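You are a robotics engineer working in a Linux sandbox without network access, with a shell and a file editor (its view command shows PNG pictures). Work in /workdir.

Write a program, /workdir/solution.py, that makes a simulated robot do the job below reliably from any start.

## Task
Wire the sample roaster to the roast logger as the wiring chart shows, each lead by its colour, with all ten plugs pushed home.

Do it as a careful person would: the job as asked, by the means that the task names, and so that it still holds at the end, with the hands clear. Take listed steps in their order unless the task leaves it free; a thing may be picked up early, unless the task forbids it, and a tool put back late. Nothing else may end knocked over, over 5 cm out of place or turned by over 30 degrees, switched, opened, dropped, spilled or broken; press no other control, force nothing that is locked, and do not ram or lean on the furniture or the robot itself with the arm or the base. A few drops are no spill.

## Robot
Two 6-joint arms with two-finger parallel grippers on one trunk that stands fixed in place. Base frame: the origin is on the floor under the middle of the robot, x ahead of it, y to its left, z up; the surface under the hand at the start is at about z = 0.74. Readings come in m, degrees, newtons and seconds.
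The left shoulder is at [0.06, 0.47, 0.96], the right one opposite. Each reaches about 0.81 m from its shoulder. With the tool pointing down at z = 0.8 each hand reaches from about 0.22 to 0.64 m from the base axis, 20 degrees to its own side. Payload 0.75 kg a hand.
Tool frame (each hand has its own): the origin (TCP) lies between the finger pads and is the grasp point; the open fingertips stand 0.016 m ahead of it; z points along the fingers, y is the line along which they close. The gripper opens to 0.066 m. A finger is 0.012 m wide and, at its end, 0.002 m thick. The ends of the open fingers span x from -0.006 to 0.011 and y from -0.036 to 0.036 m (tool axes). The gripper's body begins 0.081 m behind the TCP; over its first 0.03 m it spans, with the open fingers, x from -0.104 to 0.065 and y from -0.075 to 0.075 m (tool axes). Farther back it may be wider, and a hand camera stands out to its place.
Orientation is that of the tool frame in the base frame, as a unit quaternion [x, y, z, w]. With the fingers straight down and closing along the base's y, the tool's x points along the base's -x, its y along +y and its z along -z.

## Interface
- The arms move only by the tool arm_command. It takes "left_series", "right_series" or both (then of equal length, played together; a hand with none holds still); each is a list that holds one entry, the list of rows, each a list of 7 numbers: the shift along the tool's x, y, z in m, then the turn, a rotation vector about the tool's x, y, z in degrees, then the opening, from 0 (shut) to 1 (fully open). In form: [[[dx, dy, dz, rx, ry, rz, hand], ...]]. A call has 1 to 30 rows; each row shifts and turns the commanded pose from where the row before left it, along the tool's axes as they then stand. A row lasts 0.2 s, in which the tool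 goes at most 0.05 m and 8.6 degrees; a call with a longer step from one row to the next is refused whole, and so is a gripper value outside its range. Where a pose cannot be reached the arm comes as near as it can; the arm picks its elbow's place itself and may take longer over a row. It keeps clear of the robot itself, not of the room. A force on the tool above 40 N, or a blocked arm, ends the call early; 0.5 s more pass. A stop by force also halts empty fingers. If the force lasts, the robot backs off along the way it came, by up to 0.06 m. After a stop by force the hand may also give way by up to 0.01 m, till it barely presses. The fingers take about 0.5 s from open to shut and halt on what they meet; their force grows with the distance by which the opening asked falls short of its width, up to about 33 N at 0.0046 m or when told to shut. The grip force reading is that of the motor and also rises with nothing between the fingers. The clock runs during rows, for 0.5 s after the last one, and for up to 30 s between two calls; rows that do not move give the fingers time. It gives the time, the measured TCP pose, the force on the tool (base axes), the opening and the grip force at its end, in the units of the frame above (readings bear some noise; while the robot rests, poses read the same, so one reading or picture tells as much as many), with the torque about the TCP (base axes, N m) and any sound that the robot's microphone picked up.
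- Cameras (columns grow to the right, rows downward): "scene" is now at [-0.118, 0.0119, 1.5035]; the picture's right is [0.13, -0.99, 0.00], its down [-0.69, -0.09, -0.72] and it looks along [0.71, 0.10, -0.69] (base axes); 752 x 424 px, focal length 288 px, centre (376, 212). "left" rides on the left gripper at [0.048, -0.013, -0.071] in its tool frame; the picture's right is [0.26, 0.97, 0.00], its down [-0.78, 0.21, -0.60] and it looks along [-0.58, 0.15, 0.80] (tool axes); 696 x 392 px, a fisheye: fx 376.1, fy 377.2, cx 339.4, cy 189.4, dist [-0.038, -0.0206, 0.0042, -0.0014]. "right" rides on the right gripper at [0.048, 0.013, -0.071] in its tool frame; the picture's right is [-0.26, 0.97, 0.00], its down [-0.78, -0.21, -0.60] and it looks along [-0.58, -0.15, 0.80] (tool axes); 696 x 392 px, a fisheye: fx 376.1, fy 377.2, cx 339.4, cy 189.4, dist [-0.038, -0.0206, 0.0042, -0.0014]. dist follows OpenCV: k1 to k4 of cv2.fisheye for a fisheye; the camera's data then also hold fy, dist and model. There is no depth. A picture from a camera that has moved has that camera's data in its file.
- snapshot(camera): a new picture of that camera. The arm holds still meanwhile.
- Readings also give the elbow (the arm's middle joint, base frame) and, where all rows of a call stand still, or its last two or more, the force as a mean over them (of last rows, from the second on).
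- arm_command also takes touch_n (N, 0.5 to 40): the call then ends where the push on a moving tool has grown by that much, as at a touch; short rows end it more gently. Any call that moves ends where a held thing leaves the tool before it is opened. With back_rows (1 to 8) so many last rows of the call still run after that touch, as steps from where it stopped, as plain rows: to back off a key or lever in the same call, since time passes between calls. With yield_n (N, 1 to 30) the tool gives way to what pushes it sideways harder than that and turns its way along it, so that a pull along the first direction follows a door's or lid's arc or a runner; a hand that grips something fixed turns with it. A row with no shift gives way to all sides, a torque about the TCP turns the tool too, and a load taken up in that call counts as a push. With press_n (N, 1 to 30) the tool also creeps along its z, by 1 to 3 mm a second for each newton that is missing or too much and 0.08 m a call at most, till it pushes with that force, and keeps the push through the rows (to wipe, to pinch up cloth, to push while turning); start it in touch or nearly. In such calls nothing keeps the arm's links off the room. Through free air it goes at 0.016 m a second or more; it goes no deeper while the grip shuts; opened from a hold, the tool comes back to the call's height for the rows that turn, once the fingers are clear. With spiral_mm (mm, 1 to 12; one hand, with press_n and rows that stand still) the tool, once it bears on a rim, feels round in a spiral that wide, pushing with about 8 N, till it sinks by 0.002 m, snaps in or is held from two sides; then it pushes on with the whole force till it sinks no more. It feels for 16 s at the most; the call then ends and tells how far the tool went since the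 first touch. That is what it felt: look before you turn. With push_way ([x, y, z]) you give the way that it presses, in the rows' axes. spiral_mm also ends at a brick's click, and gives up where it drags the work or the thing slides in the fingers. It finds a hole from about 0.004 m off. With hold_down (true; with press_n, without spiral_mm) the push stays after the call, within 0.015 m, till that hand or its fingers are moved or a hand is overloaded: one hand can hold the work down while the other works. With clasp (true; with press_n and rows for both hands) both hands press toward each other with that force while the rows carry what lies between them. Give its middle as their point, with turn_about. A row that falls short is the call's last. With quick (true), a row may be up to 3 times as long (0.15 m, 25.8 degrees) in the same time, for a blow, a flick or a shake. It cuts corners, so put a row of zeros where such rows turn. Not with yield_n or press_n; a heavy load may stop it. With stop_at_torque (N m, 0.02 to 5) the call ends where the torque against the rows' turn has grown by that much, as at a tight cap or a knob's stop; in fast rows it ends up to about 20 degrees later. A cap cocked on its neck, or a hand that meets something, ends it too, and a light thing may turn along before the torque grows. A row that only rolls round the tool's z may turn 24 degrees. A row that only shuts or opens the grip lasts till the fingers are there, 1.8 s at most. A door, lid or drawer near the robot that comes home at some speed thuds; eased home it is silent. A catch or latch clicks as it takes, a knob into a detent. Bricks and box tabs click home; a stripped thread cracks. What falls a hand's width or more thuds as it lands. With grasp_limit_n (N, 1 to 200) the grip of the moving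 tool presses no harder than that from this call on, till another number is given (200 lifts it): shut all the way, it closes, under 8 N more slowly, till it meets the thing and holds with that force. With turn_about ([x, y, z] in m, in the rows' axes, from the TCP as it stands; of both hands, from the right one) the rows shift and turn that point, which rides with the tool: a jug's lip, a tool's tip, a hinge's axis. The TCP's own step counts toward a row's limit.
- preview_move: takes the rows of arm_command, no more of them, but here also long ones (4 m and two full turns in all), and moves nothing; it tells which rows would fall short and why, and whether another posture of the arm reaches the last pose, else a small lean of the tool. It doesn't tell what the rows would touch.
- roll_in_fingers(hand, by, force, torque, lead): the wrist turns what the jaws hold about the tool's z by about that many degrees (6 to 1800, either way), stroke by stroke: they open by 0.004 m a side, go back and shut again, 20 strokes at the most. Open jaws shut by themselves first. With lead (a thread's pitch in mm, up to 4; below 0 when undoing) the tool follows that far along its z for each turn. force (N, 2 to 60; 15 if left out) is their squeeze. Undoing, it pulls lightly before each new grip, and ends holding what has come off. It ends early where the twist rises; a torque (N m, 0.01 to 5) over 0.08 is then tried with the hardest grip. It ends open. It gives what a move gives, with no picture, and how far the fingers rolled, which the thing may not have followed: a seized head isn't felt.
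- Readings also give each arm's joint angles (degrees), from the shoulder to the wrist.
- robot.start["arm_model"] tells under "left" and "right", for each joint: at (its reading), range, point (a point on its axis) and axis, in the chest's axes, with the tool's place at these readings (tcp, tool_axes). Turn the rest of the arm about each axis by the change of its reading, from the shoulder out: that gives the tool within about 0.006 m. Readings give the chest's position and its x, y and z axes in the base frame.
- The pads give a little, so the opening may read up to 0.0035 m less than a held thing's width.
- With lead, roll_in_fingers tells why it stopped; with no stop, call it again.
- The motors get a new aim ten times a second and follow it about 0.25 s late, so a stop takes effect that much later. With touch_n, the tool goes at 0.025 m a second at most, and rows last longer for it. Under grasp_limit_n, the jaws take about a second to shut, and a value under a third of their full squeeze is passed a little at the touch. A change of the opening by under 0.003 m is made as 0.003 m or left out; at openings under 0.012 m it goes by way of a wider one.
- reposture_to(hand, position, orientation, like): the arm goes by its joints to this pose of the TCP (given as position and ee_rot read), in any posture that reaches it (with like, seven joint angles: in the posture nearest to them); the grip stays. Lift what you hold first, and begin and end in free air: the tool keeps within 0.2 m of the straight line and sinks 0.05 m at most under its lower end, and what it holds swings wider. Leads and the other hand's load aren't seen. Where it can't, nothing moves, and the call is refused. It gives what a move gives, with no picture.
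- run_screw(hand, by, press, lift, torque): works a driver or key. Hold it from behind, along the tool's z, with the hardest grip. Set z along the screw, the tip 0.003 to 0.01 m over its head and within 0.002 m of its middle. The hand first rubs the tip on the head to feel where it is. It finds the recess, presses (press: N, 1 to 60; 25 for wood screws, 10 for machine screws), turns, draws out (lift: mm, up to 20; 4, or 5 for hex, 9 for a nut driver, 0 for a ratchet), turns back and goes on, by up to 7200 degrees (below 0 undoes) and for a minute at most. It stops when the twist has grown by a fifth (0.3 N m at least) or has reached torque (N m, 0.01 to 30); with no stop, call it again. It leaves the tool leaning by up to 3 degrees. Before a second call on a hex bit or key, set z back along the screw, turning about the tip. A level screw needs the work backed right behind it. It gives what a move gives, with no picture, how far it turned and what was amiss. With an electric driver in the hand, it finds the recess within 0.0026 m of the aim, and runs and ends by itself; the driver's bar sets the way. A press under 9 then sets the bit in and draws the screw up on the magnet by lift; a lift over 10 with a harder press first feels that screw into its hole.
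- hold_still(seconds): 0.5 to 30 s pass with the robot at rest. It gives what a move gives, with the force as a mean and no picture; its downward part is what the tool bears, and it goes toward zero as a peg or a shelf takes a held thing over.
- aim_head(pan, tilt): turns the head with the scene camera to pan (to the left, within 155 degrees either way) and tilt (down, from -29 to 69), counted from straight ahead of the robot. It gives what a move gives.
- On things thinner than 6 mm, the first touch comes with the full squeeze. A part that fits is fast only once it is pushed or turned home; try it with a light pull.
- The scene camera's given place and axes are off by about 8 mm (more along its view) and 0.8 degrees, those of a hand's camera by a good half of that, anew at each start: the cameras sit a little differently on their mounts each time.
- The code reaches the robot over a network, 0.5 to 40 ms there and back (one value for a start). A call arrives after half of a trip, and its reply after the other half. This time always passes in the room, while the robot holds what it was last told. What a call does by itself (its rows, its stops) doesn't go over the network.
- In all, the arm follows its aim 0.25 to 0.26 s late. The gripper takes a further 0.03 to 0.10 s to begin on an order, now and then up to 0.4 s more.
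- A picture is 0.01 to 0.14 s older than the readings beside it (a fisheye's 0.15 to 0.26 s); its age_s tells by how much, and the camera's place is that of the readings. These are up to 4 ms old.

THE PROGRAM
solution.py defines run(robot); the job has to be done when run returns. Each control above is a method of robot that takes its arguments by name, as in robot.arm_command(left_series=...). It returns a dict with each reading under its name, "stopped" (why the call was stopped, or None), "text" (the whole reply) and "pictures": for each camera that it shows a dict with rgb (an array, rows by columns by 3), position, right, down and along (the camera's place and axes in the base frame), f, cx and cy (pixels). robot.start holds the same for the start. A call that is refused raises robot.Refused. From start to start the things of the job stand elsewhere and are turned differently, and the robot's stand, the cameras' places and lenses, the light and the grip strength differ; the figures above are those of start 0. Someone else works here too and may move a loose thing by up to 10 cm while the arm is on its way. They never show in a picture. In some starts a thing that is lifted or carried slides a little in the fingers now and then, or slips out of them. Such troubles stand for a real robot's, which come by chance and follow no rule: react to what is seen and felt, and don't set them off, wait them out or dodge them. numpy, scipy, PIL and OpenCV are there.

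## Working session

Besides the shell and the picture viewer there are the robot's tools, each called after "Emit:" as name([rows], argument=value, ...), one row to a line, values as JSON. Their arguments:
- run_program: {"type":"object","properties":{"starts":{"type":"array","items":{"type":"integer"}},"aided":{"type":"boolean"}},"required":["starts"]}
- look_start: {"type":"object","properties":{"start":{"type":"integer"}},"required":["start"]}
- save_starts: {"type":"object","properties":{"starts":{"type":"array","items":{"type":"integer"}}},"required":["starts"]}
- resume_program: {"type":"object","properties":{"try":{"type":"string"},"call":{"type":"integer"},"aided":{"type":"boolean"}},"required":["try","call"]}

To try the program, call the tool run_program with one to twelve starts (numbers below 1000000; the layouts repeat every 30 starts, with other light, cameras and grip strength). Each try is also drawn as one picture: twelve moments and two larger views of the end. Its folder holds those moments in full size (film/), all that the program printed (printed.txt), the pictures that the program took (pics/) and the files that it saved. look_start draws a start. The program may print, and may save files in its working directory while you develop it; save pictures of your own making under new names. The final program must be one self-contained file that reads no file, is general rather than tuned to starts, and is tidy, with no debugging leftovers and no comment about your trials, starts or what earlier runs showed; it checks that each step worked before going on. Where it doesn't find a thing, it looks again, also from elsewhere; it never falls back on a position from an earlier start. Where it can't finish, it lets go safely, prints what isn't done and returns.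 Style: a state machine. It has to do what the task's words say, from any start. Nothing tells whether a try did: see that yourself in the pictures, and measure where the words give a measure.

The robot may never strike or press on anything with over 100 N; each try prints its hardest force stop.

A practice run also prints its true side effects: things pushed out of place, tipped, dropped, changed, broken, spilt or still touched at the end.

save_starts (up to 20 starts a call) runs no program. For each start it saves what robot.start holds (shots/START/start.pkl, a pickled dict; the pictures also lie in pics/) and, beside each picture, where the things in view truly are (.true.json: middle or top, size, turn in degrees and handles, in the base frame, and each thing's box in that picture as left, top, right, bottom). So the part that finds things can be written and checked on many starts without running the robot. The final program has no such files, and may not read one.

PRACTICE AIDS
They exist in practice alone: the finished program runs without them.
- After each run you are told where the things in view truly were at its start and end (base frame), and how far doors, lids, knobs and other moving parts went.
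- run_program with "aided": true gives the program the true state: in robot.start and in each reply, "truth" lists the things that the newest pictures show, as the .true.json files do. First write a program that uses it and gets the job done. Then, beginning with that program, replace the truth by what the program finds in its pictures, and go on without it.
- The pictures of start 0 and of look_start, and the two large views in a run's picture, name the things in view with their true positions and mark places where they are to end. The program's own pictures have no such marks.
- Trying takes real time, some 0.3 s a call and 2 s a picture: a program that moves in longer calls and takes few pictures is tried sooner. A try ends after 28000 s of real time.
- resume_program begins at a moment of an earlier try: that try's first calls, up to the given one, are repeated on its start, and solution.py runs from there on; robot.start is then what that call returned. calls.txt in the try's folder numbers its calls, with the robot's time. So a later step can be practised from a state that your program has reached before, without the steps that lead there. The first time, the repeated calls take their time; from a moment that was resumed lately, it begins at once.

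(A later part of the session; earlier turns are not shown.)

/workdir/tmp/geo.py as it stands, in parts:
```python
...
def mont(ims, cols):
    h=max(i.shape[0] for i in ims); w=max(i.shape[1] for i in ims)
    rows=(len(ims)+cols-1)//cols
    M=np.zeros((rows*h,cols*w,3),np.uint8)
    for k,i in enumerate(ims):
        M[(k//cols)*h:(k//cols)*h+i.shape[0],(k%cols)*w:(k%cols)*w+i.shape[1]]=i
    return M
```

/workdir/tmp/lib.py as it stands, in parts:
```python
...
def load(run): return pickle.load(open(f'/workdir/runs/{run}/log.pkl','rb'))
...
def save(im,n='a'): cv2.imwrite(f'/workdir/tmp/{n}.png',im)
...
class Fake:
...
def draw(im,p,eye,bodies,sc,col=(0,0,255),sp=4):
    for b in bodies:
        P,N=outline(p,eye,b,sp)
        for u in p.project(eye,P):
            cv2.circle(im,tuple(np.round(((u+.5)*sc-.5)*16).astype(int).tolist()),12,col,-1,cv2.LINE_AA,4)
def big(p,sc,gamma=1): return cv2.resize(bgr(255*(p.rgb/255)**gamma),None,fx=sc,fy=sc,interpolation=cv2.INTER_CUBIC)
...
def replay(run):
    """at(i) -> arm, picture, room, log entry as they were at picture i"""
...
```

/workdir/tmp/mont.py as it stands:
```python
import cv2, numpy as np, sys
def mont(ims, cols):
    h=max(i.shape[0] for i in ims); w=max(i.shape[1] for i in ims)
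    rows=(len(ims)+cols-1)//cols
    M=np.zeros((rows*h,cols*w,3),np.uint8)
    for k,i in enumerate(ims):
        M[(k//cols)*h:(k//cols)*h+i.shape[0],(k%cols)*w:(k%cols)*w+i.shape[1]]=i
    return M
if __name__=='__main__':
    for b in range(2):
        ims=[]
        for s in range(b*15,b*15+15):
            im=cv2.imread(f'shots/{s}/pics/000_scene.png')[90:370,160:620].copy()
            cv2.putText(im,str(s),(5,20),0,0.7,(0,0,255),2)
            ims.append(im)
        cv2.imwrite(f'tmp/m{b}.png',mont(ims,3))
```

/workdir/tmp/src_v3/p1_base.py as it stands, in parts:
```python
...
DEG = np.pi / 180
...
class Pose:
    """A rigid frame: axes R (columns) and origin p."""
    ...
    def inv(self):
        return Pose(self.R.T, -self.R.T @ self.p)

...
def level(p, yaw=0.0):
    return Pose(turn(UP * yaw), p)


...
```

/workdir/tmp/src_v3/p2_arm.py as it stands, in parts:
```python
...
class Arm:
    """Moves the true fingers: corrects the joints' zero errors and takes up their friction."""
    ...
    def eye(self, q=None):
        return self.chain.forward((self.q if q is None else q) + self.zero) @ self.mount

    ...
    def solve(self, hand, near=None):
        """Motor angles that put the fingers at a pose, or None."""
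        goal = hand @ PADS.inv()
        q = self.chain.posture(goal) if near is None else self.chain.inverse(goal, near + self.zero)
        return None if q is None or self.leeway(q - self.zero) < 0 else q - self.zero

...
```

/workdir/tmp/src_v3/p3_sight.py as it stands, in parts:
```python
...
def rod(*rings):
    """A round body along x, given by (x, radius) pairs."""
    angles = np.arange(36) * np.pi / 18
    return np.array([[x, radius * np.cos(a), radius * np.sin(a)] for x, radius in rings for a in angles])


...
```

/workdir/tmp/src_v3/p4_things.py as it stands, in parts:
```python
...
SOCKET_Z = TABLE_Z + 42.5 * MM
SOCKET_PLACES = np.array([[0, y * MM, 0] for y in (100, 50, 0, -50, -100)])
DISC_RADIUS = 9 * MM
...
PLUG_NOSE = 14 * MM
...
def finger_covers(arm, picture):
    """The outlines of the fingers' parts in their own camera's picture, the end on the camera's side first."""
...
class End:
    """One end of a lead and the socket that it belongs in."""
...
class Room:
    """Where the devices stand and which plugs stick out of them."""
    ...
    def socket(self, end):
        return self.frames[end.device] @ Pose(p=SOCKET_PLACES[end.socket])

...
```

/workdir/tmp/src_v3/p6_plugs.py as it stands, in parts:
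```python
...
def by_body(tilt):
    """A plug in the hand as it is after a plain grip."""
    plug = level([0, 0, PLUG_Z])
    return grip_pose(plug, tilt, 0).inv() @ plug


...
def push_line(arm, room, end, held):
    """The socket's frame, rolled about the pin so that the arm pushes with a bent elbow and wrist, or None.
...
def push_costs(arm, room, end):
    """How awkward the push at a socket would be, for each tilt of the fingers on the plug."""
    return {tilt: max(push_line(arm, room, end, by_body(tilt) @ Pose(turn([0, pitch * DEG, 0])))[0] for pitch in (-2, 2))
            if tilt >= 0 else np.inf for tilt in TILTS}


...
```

```bash
cd /workdir && cat tmp/lib.py | head -80; cat tmp/cals.py; cat tmp/view.py; sed -n 318,345p runs/032_start74/notes.txt | cut -c1-250; sed -n 470,545p runs/032_start83/notes.txt | cut -c1-200
```

```text
import sys,pickle,glob,os
sys.path.insert(0,'/workdir/tmp')
for _f in sorted(glob.glob('/workdir/src/p*.py')): exec(open(_f).read())
from mont import mont
from plot import plot
np.set_printoptions(suppress=True, linewidth=170, precision=2)
def load(run): return pickle.load(open(f'/workdir/runs/{run}/log.pkl','rb'))
def bgr(x): return np.ascontiguousarray(np.clip(x,0,255).astype(np.uint8)[...,::-1]) if x.ndim==3 else cv2.cvtColor(np.clip(x,0,255).astype(np.uint8),cv2.COLOR_GRAY2BGR)
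def save(im,n='a'): cv2.imwrite(f'/workdir/tmp/{n}.png',im)
S14=[1,3,5,8,10,13,16,19,22,24,27,29]
CALS={}; exec(open('/workdir/tmp/dev.py').read())
class Fake:
    def __init__(s,D): s.start=D['start']
def draw(im,p,eye,bodies,sc,col=(0,0,255),sp=4):
    for b in bodies:
        P,N=outline(p,eye,b,sp)
        for u in p.project(eye,P):
            cv2.circle(im,tuple(np.round(((u+.5)*sc-.5)*16).astype(int).tolist()),12,col,-1,cv2.LINE_AA,4)
def big(p,sc,gamma=1): return cv2.resize(bgr(255*(p.rgb/255)**gamma),None,fx=sc,fy=sc,interpolation=cv2.INTER_CUBIC)
def around(im,u,sc,w,h,flip=True):
    c=cv2.getRectSubPix(im,(int(w*sc),int(h*sc)),(float(int(u[0]*sc)),float(int(u[1]*sc))))
    return np.ascontiguousarray(c[::-1,::-1]) if flip else c
import json
def pic(path):
    d=json.load(open(path.replace('.png','.json'))); d['rgb']=cv2.imread(path)[...,::-1]; return Picture(d)
def arms(run):
    D=load(run); A,F,E=pickle.load(open(f'/workdir/runs/{run}/cal.pkl','rb')); out={}
    for name,side in (('roaster','left'),('logger','right')):
        a=Arm(Fake(D),side); a.zero=A[name][0]; a.mount=Pose(*A[name][1:]); out[side]=a
    def at(i):
        l=D['log'][i]; a=out.get(l['cam'])
        if a: a.read(l['read'])
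        return a,Picture(l['pic'])
    return D,at,{k:Pose(*v) for k,v in F.items()},Pose(*E)
def replay(run):
    """at(i) -> arm, picture, room, log entry as they were at picture i"""
    D,at0,F,E=arms(run)
    def at(i):
        a,p=at0(i); l=D['log'][i]; P=lambda v:None if v is None else Pose(*v)
        room=Room({k:P(v) for k,v in l['frames'].items()},[End(*e) for e in l['ends']])
        if a: a.held=P(l['held']); a.light=mklight(l['grey'])
        l['guess']=P(l['plug']); return a,p,room,l
    return D,at,E

def mklight(g):
    if g is None: return None
    L=Light.__new__(Light); L.grey,L.ceiling=g if isinstance(g,tuple) else (g,(250 if g.max()>80 else 98)/g.max()); return L
import glob,pickle,json,os,numpy as np
C={}
def plain(x):
    if isinstance(x,dict): return {k:plain(v) for k,v in x.items()}
    if isinstance(x,(tuple,list)): return [plain(v) for v in x]
    return np.round(x,7).tolist()
for f in sorted(glob.glob('/workdir/runs/*/cal.pkl')):
    j=json.load(open(os.path.dirname(f)+'/pics/000_scene.json'))
    C['%.3f %.3f %.3f'%tuple(j['position'])+' %.1f'%j['f']]=plain(pickle.load(open(f,'rb')))
print('CALS=',C)
import sys,pickle,cv2,numpy as np
sys.path.insert(0,'/workdir/tmp')
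from mont import mont
L=pickle.load(open(sys.argv[1]+'/log.pkl','rb'))['log']
idx=[int(i) for i in sys.argv[2].split(',')]
crop=[int(v) for v in sys.argv[3].split(',')] if len(sys.argv)>3 else None
sc=float(sys.argv[4]) if len(sys.argv)>4 else 1
cols=int(sys.argv[5]) if len(sys.argv)>5 else 2
ims=[]
for i in idx:
    im=L[i]['pic']['rgb'][...,::-1]
    if L[i]['cam']!='scene': im=im[::-1,::-1]
    if crop: im=im[crop[1]:crop[3],crop[0]:crop[2]]
    im=cv2.resize(np.ascontiguousarray(im),None,fx=sc,fy=sc,interpolation=cv2.INTER_CUBIC)
    cv2.putText(im,str(i),(5,20),0,0.7,(0,0,255),2); ims.append(im)
cv2.imwrite('/workdir/tmp/a.png',mont(ims,cols))
     sight_seated [-14.    0.3  -0.1] [15.   0.6 -0.2] #102 0.97 0.97 0.84 0.84 0.53 0.53
829 survey the green plug for socket 2 of the roaster
829 check the yellow plug for socket 1 of the roaster
     sight_front [528.4 297.1 782.7] #103 0.81
     sight_seated [-13.3   0.5   0.1] [24.9  0.2  1.1] #103 0.99 0.99 0.97 0.97 0.52 0.52
831 survey the yellow plug for socket 1 of the roaster
831 check the white plug for socket 1 of the logger
     sight_front None #104 0.00
     sight_seated [-15.9  -0.4  -0.7] [34.7  1.1  0.4] #104 0.87 0.85 0.75
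834 push_again the white plug for socket 1 of the logger
     creep 8: (-4.2 -1.2 0.9) (-1.7 -0.2 0.1) (0.5 0.4 -0.6) #104
     close_on 0.0129 [-0.9 -0.3 10.8] [-180.   -44.   179.9] #104
     press 9: (12.1 -0.8 -0.2 7N) (12.0 -0.8 -0.1 8N) (11.9 -0.7 0.1 5N) (12.1 -0.6 0.3 17N) (12.3 -0.6 0.3 26N) (12.4 -0.9 0.2 26N) (12.4 -0.9 0.3 24N) (12.5 -0.9 0.2 26N) (12.7 -0.8 0.2 37N) q [ 57.  63.  56. -72.  20. 135.] #104
854 release the white plug for socket 1 of the logger
857 check the white plug for socket 1 of the logger
     sight_front None #105 0.00
     sight_seated [-15.7  -0.3  -0.5] [38.8  0.6  0.7] #105 0.84 0.75 0.47
859 survey the white plug for socket 1 of the logger
859 check the yellow plug for socket 2 of the logger
     sight_front [525.3  -5.7 782.8] #106 0.95
     sight_seated [-14.3   0.   -0.2] [30.1  0.4  1. ] #106 1.00 1.00 1.00 1.00 0.94 0.94
861 survey the yellow plug for socket 2 of the logger
861 check the green plug for socket 3 of the logger
     sight_front [525.6  -5.9 782.7] #107 1.00
     sight_seated [-13.9  -0.1  -0.1] [15.9  0.4  0.3] #107 1.00 0.97 0.99 0.99 0.86 0.87
863 survey the green plug for socket 3 of the logger
863 check the red plug for socket 4 of the logger
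     sight_front [526.1  -5.6 783. ] #108 0.98
1163 check the green plug for socket 2 of the roaster
     sight_front [532.7 289.6 783.4] #146 0.88
     sight_seated [-14.    0.6  -0. ] [19.7  1.3  1.1] #146 0.77 0.77 0.81 0.81 0.36 0.36
1165 survey the green plug for socket 2 of the roaster
1165 check the yellow plug for socket 1 of the roaster
     sight_front None #147 0.00
     sight_seated [-14.6   0.1   0.3] [21.  -0.6  0.1] #147 0.97 0.97 0.96 0.97 0.90 0.64
1167 push_again the yellow plug for socket 1 of the roaster
     creep 9: (-2.6 -0.1 -0.5) (-0.8 -0.2 -0.3) (1.6 0.7 0.1) #147
     close_on 0.0128 [ 0.2 -0.1  8.8] [ 179.9  -32.  -179.9] #147
     press 5: (13.5 0.1 0.3 16N) (13.8 -0.1 0.3 21N) (13.9 -0.2 0.3 23N) (13.9 -0.4 0.2 26N) (14.0 -0.4 0.2 33N) q [ 24.  30. 114. -72.  33.  75.] #147
1184 release the yellow plug for socket 1 of the roaster
1187 check the yellow plug for socket 1 of the roaster
     sight_front [532.1 290.2 783. ] #148 0.69
     sight_seated [-12.7   0.3   0.7] [19.8 -0.8 -0.3] #148 0.97 0.84 1.00 0.83 0.42 0.41
1189 survey the yellow plug for socket 1 of the roaster
1189 check the yellow plug for socket 2 of the logger
     sight_front [546.1 -21.6 782.7] #149 0.91
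     sight_seated [-14.3  -0.    0.1] [34.6 -0.9  0.9] #149 1.00 1.00 1.00 1.00 0.97 0.97
1192 survey the yellow plug for socket 2 of the logger
1192 check the green plug for socket 3 of the logger
     sight_front [546.  -21.1 782.9] #150 0.98
     sight_seated [-13.6   0.2  -0.1] [14.6  0.7 -0.4] #150 1.00 1.00 1.00 1.00 0.51 0.50
1194 survey the green plug for socket 3 of the logger
1194 check the red plug for socket 4 of the logger
     sight_front [545.8 -21.2 782.6] #151 1.00
     sight_seated [-13.6   0.1  -0.1] [-0.8  0.6 -0.5] #151 1.00 1.00 1.00 1.00 0.53 0.53
1196 survey the red plug for socket 4 of the logger
1196 check the blue plug for socket 5 of the logger
     sight_front [545.7 -20.9 782.7] #152 0.94
     sight_seated [-13.    0.2  -0.3] [ 0.7  1.2 -0.5] #152 1.00 1.00 1.00 1.00 0.49 0.49
1198 survey the blue plug for socket 5 of the logger
1198 check the white plug for socket 1 of the logger
     sight_front [546.7 -21.8 782.4] #153 0.97
     sight_seated [-13.4   0.   -0.1] [35.9  0.4  0.8] #153 0.84 0.82 0.44
1200 survey the white plug for socket 1 of the logger
1200 inspect the white plug for socket 1 of the logger
1200 survey the white plug for socket 1 of the logger
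1200 check the red plug for socket 5 of the roaster
     sight_front [531.9 290.1 782. ] #154 1.00
     sight_seated [-14.    0.5  -0. ] [-0.4  0.2  0.4] #154 1.00 1.00 1.00 1.00 0.96 0.96
1203 survey the red plug for socket 5 of the roaster
1203 check the blue plug for socket 4 of the roaster
     sight_front [532.3 289.6 783. ] #155 1.00
     sight_seated [-14.    0.6   0.1] [ 3.7  0.7 -0. ] #155 0.94 0.94 0.89 0.89 0.76 0.76
1205 survey the blue plug for socket 4 of the roaster
1205 check the white plug for socket 3 of the roaster
     sight_front [532.6 289.7 783. ] #156 1.00
     sight_seated [-14.9   0.4   0.3] [15.  -0.2  0. ] #156 0.94 0.95 0.48
1207 push_again the white plug for socket 3 of the roaster
     creep 8: (-3.5 0.5 -0.6) (-1.8 0.4 -0.2) (0.8 -0.1 -0.4) #156
     close_on 0.0128 [0.2 0.3 9.9] [-179.8  -32.3  179.9] #156
     press 5: (13.1 0.0 -0.2 15N) (13.3 -0.2 -0.2 14N) (13.4 -0.3 -0.3 24N) (13.5 -0.3 -0.3 26N) (13.6 -0.2 -0.3 33N) q [ 34.  32. 105. -59.  34.  74.] #156
1223 release the white plug for socket 3 of the roaster
1226 check the white plug for socket 3 of the roaster
     sight_front None #157 0.00
     sight_seated [-16.5   0.2   0.1] [14.8  0.5  0.4] #157 0.94 0.94 0.95
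1228 push_again the white plug for socket 3 of the roaster
     creep 9: (-2.4 0.9 -0.8) (0.0 0.0 -1.4) (2.1 -0.3 -0.7) #157
     close_on 0.0128 [-0.2  0.3  8.7] [-180.   -32.2  179.9] #157
     press 4: (11.6 0.2 0.1 16N) (11.6 0.2 0.1 14N) (11.8 0.1 0.1 25N) (11.8 0.1 -0.1 30N) q [ 34.  32. 105. -59.  34.  74.] #157
1244 release the white plug for socket 3 of the roaster
1247 check the white plug for socket 3 of the roaster
     sight_front None #158 0.00
     sight_seated [-16.4   0.1  -0.2] [14.7  0.7  0.3] #158 0.94 0.93 0.92
1249 push_again the white plug for socket 3 of the roaster
     creep 9: (-3.2 0.7 -2.7) (-0.5 0.6 -1.1) (1.2 0.6 -0.3) #158
     close_on 0.0128 [ 0.2 -0.4  9.6] [ 179.9  -32.  -180. ] #158
     press 4: (11.8 -0.2 -0.2 12N) (11.7 -0.2 -0.3 20N) (11.8 -0.3 -0.3 24N) (11.9 -0.3 -0.2 31N) q [ 34.  32. 105. -59.  34.  74.] #158
1265 release the white plug for socket 3 of the roaster
1268 check the white plug for socket 3 of the roaster
     sight_front [532.3 290.  782.6] #159 0.92
     sight_seated [-14.1   0.4   0.2] [13.1 -0.  -0.2] #159 0.96 0.95 0.43
1270 survey the white plug for socket 3 of the roaster
1270 check the green plug for socket 2 of the roaster
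     sight_front [532.8 289.6 783.4] #160 0.85
```

```bash
cd /workdir && cat > tmp/t40.py <<'E'
from lib import *
ims=[]
for run,i,dev in (('032_start74',104,'logger'),('032_start83',147,'roaster'),('032_start83',157,'roaster'),('032_start83',156,'roaster')):
    D,at,E=replay(run); a,p,room,l=at(i)
    im=big(p,1)
    for c in finger_covers(a,p): cv2.polylines(im,[np.round(c).astype(np.int32)],True,(0,0,255),1)
    draw(im,p,room.frames[dev].inv()@a.eye(),[rod((0,DISC_RADIUS))+pl for pl in SOCKET_PLACES],1,(255,0,255))
    print(i,a.width,a.q/DEG)
    ims.append(np.ascontiguousarray(im[::-1,::-1]))
save(mont(ims,2))
E
cd tmp && python3 t40.py
```

```text
104 0.0399 [52.8 49.1 65.3 -0.9 23.7 48.9]
147 0.0399 [ 30.   20.4 119.8 -62.3  38.4  70.8]
157 0.0399 [ 39.1  23.8 110.3 -50.9  40.5  70. ]
156 0.0399 [ 38.8  23.6 110.  -50.9  40.3  69.9]
```

View /workdir/tmp/a.png

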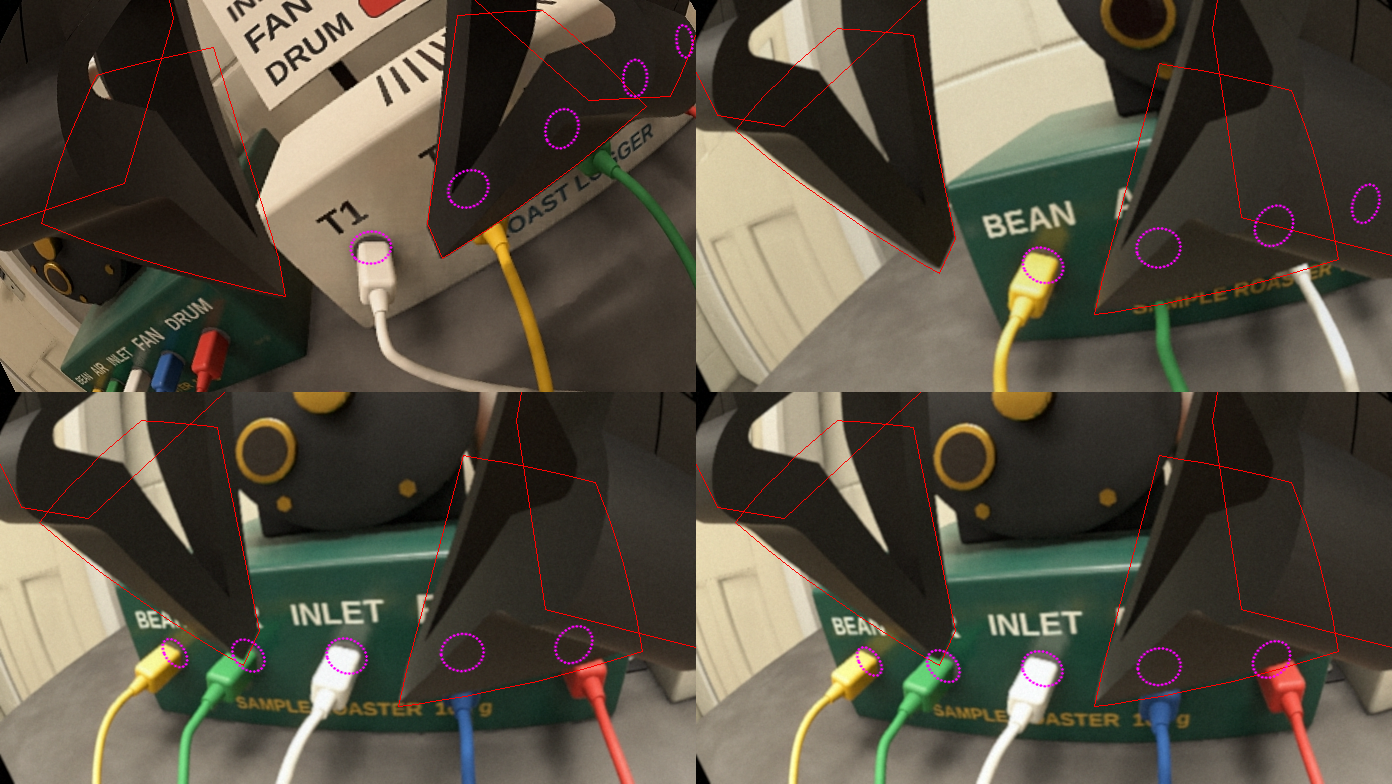

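```bash
cd /workdir && cat > tmp/t41.py <<'E'
from lib import *
import time
D=load('032_start74')
A={s:Arm(Fake(D),s) for s in ('left','right')}
for x in (0.538,0.488):
  for m in (0.14,0.09,0.04,-0.01):
    room=Room({'roaster':level([x,m+0.155,SOCKET_Z]),'logger':level([x,m-0.155,SOCKET_Z])})
    for dev,k in (('roaster',4),('logger',0),('logger',1),('logger',2)):
        e=End('white',dev,k); out=[]
        for s,a in A.items():
            t=time.time(); c=push_costs(a,room,e); tilt=min(c,key=lambda t:c[t]+abs(t/DEG-32))
            cost,line=push_line(a,room,e,by_body(tilt))
            if line is None: out.append(s+' none'); continue
            q=a.solve(line@Pose(p=[-PLUG_NOSE,0,0])@by_body(tilt).inv())
            out.append('%s cost %.0f tilt %.0f roll %.0f q %s'%(s,c[tilt]+abs(tilt/DEG-32),tilt/DEG,line.roll/DEG,(q/DEG).round()))
        print(x,m,dev,k,'y %.3f'%room.socket(e).p[1],' | '.join(out),'%.1fs'%(time.time()-t))
E
cd tmp && python3 t41.py; cd ..; python3 - <<'E'
import json,glob,pickle
import numpy as np
for s in range(30):
    f=glob.glob(f'/workdir/shots/{s}/pics/*scene.true.json')
    if not f: continue
    j=json.load(open(f[0]))
    j=j if isinstance(j,list) else j.get('things',j)
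    print(s,[ (t.get('name'),t.get('middle')) for t in j if 'burr' in str(t.get('name')) or 'logger' in str(t.get('name'))][:2])
E
```

```text
0.538 0.14 roaster 4 y 0.195 left cost 2 tilt 32 roll 0 q [ 38.  37.  96. -43.  28.  73.] | right none 0.5s
0.538 0.14 logger 0 y 0.085 left cost 0 tilt 32 roll 0 q [ 47.  48.  72. -35.  43.  70.] | right cost 40 tilt 38 roll 40 q [ 53.  62.  56. -46.  15. 107.] 0.6s
0.538 0.14 logger 1 y 0.035 left cost 6 tilt 32 roll -8 q [ 49.  52.  64. -30.  40.  71.] | right cost 19 tilt 32 roll 32 q [ 49.  55.  65. -20.  18.  75.] 0.5s
0.538 0.14 logger 2 y -0.015 left cost 14 tilt 32 roll -24 q [ 49.  54.  64. -24.  26.  74.] | right cost 8 tilt 32 roll 16 q [ 49.  52.  66. -27.  32.  73.] 0.5s
0.538 0.09 roaster 4 y 0.145 left cost 0 tilt 32 roll 0 q [ 43.  41.  86. -39.  34.  72.] | right none 0.4s
0.538 0.09 logger 0 y 0.035 left cost 6 tilt 32 roll -8 q [ 49.  52.  64. -30.  40.  71.] | right cost 19 tilt 32 roll 32 q [ 49.  55.  65. -20.  18.  75.] 0.6s
0.538 0.09 logger 1 y -0.015 left cost 14 tilt 32 roll -24 q [ 49.  54.  64. -24.  26.  74.] | right cost 8 tilt 32 roll 16 q [ 49.  52.  66. -27.  32.  73.] 0.5s
0.538 0.09 logger 2 y -0.065 left cost 30 tilt 38 roll -40 q [ 52.  58.  63. -56.  12. 117.] | right cost 2 tilt 32 roll 0 q [ 49.  51.  66. -34.  46.  69.] 0.5s
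0.538 0.04 roaster 4 y 0.095 left cost 0 tilt 32 roll 0 q [ 47.  47.  74. -36.  41.  70.] | right cost 49 tilt 38 roll 40 q [ 54.  64.  52. -42.  17. 103.] 0.4s
0.538 0.04 logger 0 y -0.015 left cost 14 tilt 32 roll -24 q [ 49.  54.  64. -24.  26.  74.] | right cost 8 tilt 32 roll 16 q [ 49.  52.  66. -27.  32.  73.] 0.5s
0.538 0.04 logger 1 y -0.065 left cost 30 tilt 38 roll -40 q [ 52.  58.  63. -56.  12. 117.] | right cost 2 tilt 32 roll 0 q [ 49.  51.  66. -34.  46.  69.] 0.5s
0.538 0.04 logger 2 y -0.115 left cost 62 tilt 38 roll -48 q [ 54.  66.  49. -53.  11. 119.] | right cost 0 tilt 32 roll 0 q [ 45.  45.  80. -37.  38.  71.] 0.5s
0.538 -0.01 roaster 4 y 0.045 left cost 3 tilt 32 roll -8 q [ 48.  51.  67. -31.  38.  71.] | right cost 22 tilt 32 roll 32 q [ 50.  56.  61. -20.  20.  75.] 0.4s
0.538 -0.01 logger 0 y -0.065 left cost 30 tilt 38 roll -40 q [ 52.  58.  63. -56.  12. 117.] | right cost 2 tilt 32 roll 0 q [ 49.  51.  66. -34.  46.  69.] 0.5s
0.538 -0.01 logger 1 y -0.115 left cost 62 tilt 38 roll -48 q [ 54.  66.  49. -53.  11. 119.] | right cost 0 tilt 32 roll 0 q [ 45.  45.  80. -37.  38.  71.] 0.5s
0.538 -0.01 logger 2 y -0.165 left none | right cost 1 tilt 32 roll 0 q [ 41.  39.  90. -41.  32.  72.] 0.5s
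0.488 0.14 roaster 4 y 0.195 left cost 2 tilt 32 roll 0 q [ 42.  31. 106. -51.  27.  85.] | right none 0.8s
0.488 0.14 logger 0 y 0.085 left cost 0 tilt 32 roll 0 q [ 52.  43.  83. -40.  40.  79.] | right cost 21 tilt 32 roll 32 q [ 56.  57.  60. -30.  23.  89.] 0.5s
0.488 0.14 logger 1 y 0.035 left cost 0 tilt 32 roll 0 q [ 55.  50.  69. -36.  48.  76.] | right cost 10 tilt 32 roll 16 q [ 56.  54.  62. -31.  37.  81.] 0.5s
0.488 0.14 logger 2 y -0.015 left cost 5 tilt 32 roll -16 q [ 55.  51.  69. -33.  34.  83.] | right cost 2 tilt 32 roll 8 q [ 55.  49.  71. -34.  40.  80.] 0.5s
0.488 0.09 roaster 4 y 0.145 left cost 0 tilt 32 roll 0 q [ 47.  36.  97. -46.  33.  83.] | right cost 55 tilt 38 roll 48 q [ 60.  66.  51. -65.  15. 134.] 0.4s
0.488 0.09 logger 0 y 0.035 left cost 0 tilt 32 roll 0 q [ 55.  50.  69. -36.  48.  76.] | right cost 10 tilt 32 roll 16 q [ 56.  54.  62. -31.  37.  81.] 0.8s
0.488 0.09 logger 1 y -0.015 left cost 5 tilt 32 roll -16 q [ 55.  51.  69. -33.  34.  83.] | right cost 2 tilt 32 roll 8 q [ 55.  49.  71. -34.  40.  80.] 0.5s
0.488 0.09 logger 2 y -0.065 left cost 16 tilt 32 roll -24 q [ 57.  56.  60. -29.  31.  84.] | right cost 0 tilt 32 roll 0 q [ 53.  45.  78. -38.  43.  78.] 0.5s
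0.488 0.04 roaster 4 y 0.095 left cost 0 tilt 32 roll 0 q [ 51.  42.  85. -41.  39.  80.] | right cost 23 tilt 32 roll 40 q [ 56.  57.  64. -37.  13. 100.] 0.4s
0.488 0.04 logger 0 y -0.015 left cost 5 tilt 32 roll -16 q [ 55.  51.  69. -33.  34.  83.] | right cost 2 tilt 32 roll 8 q [ 55.  49.  71. -34.  40.  80.] 0.5s
0.488 0.04 logger 1 y -0.065 left cost 16 tilt 32 roll -24 q [ 57.  56.  60. -29.  31.  84.] | right cost 0 tilt 32 roll 0 q [ 53.  45.  78. -38.  43.  78.] 0.5s
0.488 0.04 logger 2 y -0.115 left cost 32 tilt 32 roll -40 q [ 57.  60.  56. -31.  17.  95.] | right cost 0 tilt 32 roll 0 q [ 49.  39.  90. -43.  36.  81.] 0.5s
0.488 -0.01 roaster 4 y 0.045 left cost 0 tilt 32 roll 0 q [ 54.  48.  72. -37.  46.  77.] | right cost 11 tilt 32 roll 24 q [ 55.  52.  67. -32.  27.  86.] 0.4s
0.488 -0.01 logger 0 y -0.065 left cost 16 tilt 32 roll -24 q [ 57.  56.  60. -29.  31.  84.] | right cost 0 tilt 32 roll 0 q [ 53.  45.  78. -38.  43.  78.] 0.5s
0.488 -0.01 logger 1 y -0.115 left cost 32 tilt 32 roll -40 q [ 57.  60.  56. -31.  17.  95.] | right cost 0 tilt 32 roll 0 q [ 49.  39.  90. -43.  36.  81.] 0.5s
0.488 -0.01 logger 2 y -0.165 left none | right cost 1 tilt 32 roll 0 q [ 45.  34. 101. -48.  30.  84.] 0.5s
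0 []
1 []
2 []
3 []
4 []
5 []
6 []
7 []
8 []
9 []
10 []
11 []
12 []
13 []
14 []
15 []
16 []
17 []
18 []
19 []
20 []
21 []
22 []
23 []
24 []
25 []
26 []
27 []
28 []
29 []
```

```bash
cd /workdir/tmp && cat ed.py && cat e21.py && cat mkres.py
```

```text
def sub(path, old, new):
    path='/workdir/'+path; s=open(path).read(); assert s.count(old)==1,(path,old[:60],s.count(old)); open(path,'w').write(s.replace(old,new))
def cut(path, start, end, new):
    path='/workdir/'+path; s=open(path).read(); i=s.index(start); j=len(s) if end is None else s.index(end,i); open(path,'w').write(s[:i]+new+s[j:])
P1,P2,P3,P4,P5,P6,P7,P8=['src/'+n+'.py' for n in 'p1_base p2_arm p3_sight p4_things p5_calib p6_plugs p7_chart p8_job'.split()]
def first(J):
    E={(e.colour,e.device):e for e in J.room.ends}
    def tp(): J.arm.look(); c,y,t=true_plug(J,J.end.colour,J.room.socket(J.end).p); return '%.0f %.0f %.0f y%.0f t%.0f'%(*np.array(c)*1000,y,t)
    for key,snapped in ((('red','logger'),True),(('blue','logger'),False),(('green','roaster'),False),(('white','roaster'),True)):
        J.end=E[key]; J.check(); print(key,tp(),J.end.gap)
        J.end.snapped=snapped; s=J.push_again
        while s!=J.survey: print(s.__name__,end=' '); s=s()
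        print(tp(),J.end.gap)
    return J.inspect
def run(robot): resume(robot,first)
# usage: mkres.py RUN CALL  -> prints RES constant for a resumed dev run
import sys,pickle,numpy as np
run,call=sys.argv[1],int(sys.argv[2])
def plain(x):
    if isinstance(x,dict): return {k:plain(v) for k,v in x.items()}
    if isinstance(x,(tuple,list)): return [plain(v) for v in x]
    if isinstance(x,(str,bool,int,type(None))): return x
    if isinstance(x,np.bool_): return bool(x)
    return np.round(x,7).tolist()
D=pickle.load(open(f'/workdir/runs/{run}/log.pkl','rb')); S=D['start']
nxt=[l for l in D['log'] if l['n']>call]; l=nxt[0] if nxt else D['log'][-1]
grey={s:[x['grey'] for x in D['log'] if x['cam']==s and x['grey'] is not None][-1:] for s in ('left','right')}
print('RES=',plain(dict(start={k:S[k] for k in ('arm_model','chest axes','chest position')},cams={s:{k:v for k,v in S['pictures'][s].items() if k in('right','down','along','position','f','cx','cy')} for s in('left','right')},
  cal=pickle.load(open(f'/workdir/runs/{run}/cal.pkl','rb')),frames=l['frames'],ends=[list(e) for e in l['ends']],grey=grey)))
print('''
def resume(robot,first):
    class R:
        Refused=robot.Refused
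        start={**robot.start,**RES['start'],'pictures':{s:{**c,'rgb':np.zeros((2,2,3))} for s,c in RES['cams'].items()}}
        def __getattr__(s,n): return getattr(robot,n)
    def tweak(J):
        Z,F,E=RES['cal']; P=lambda v:Pose(np.array(v[0]),v[1])
        for n,a in J.arms.items():
            a.zero=np.array(Z[n][0]); a.mount=P(Z[n][1:]); a.opening=a.width
            for g in RES['grey'][a.side]: a.light=Light.__new__(Light); a.light.grey=np.array(g[0],np.float32); a.light.ceiling=g[1]
        J.room.frames={k:P(v) for k,v in RES['frames'].items()}; J.scene_eye=P(E)
        J.room.ends=[End(*e) for e in RES['ends']]
        for e in J.room.ends: e.snapped=e.home=e.seated
        def start(): return first(J)
        J.find_devices=start
    dev_run(R(),tweak)
def true_plug(J,colour,near):
    t=min((t for t in J.robot.truth if t['name']==colour+' plug'),key=lambda t:np.linalg.norm(np.array(t['centre'])-near)); return t['centre'],t['yaw'],t['tilt']
''')
```

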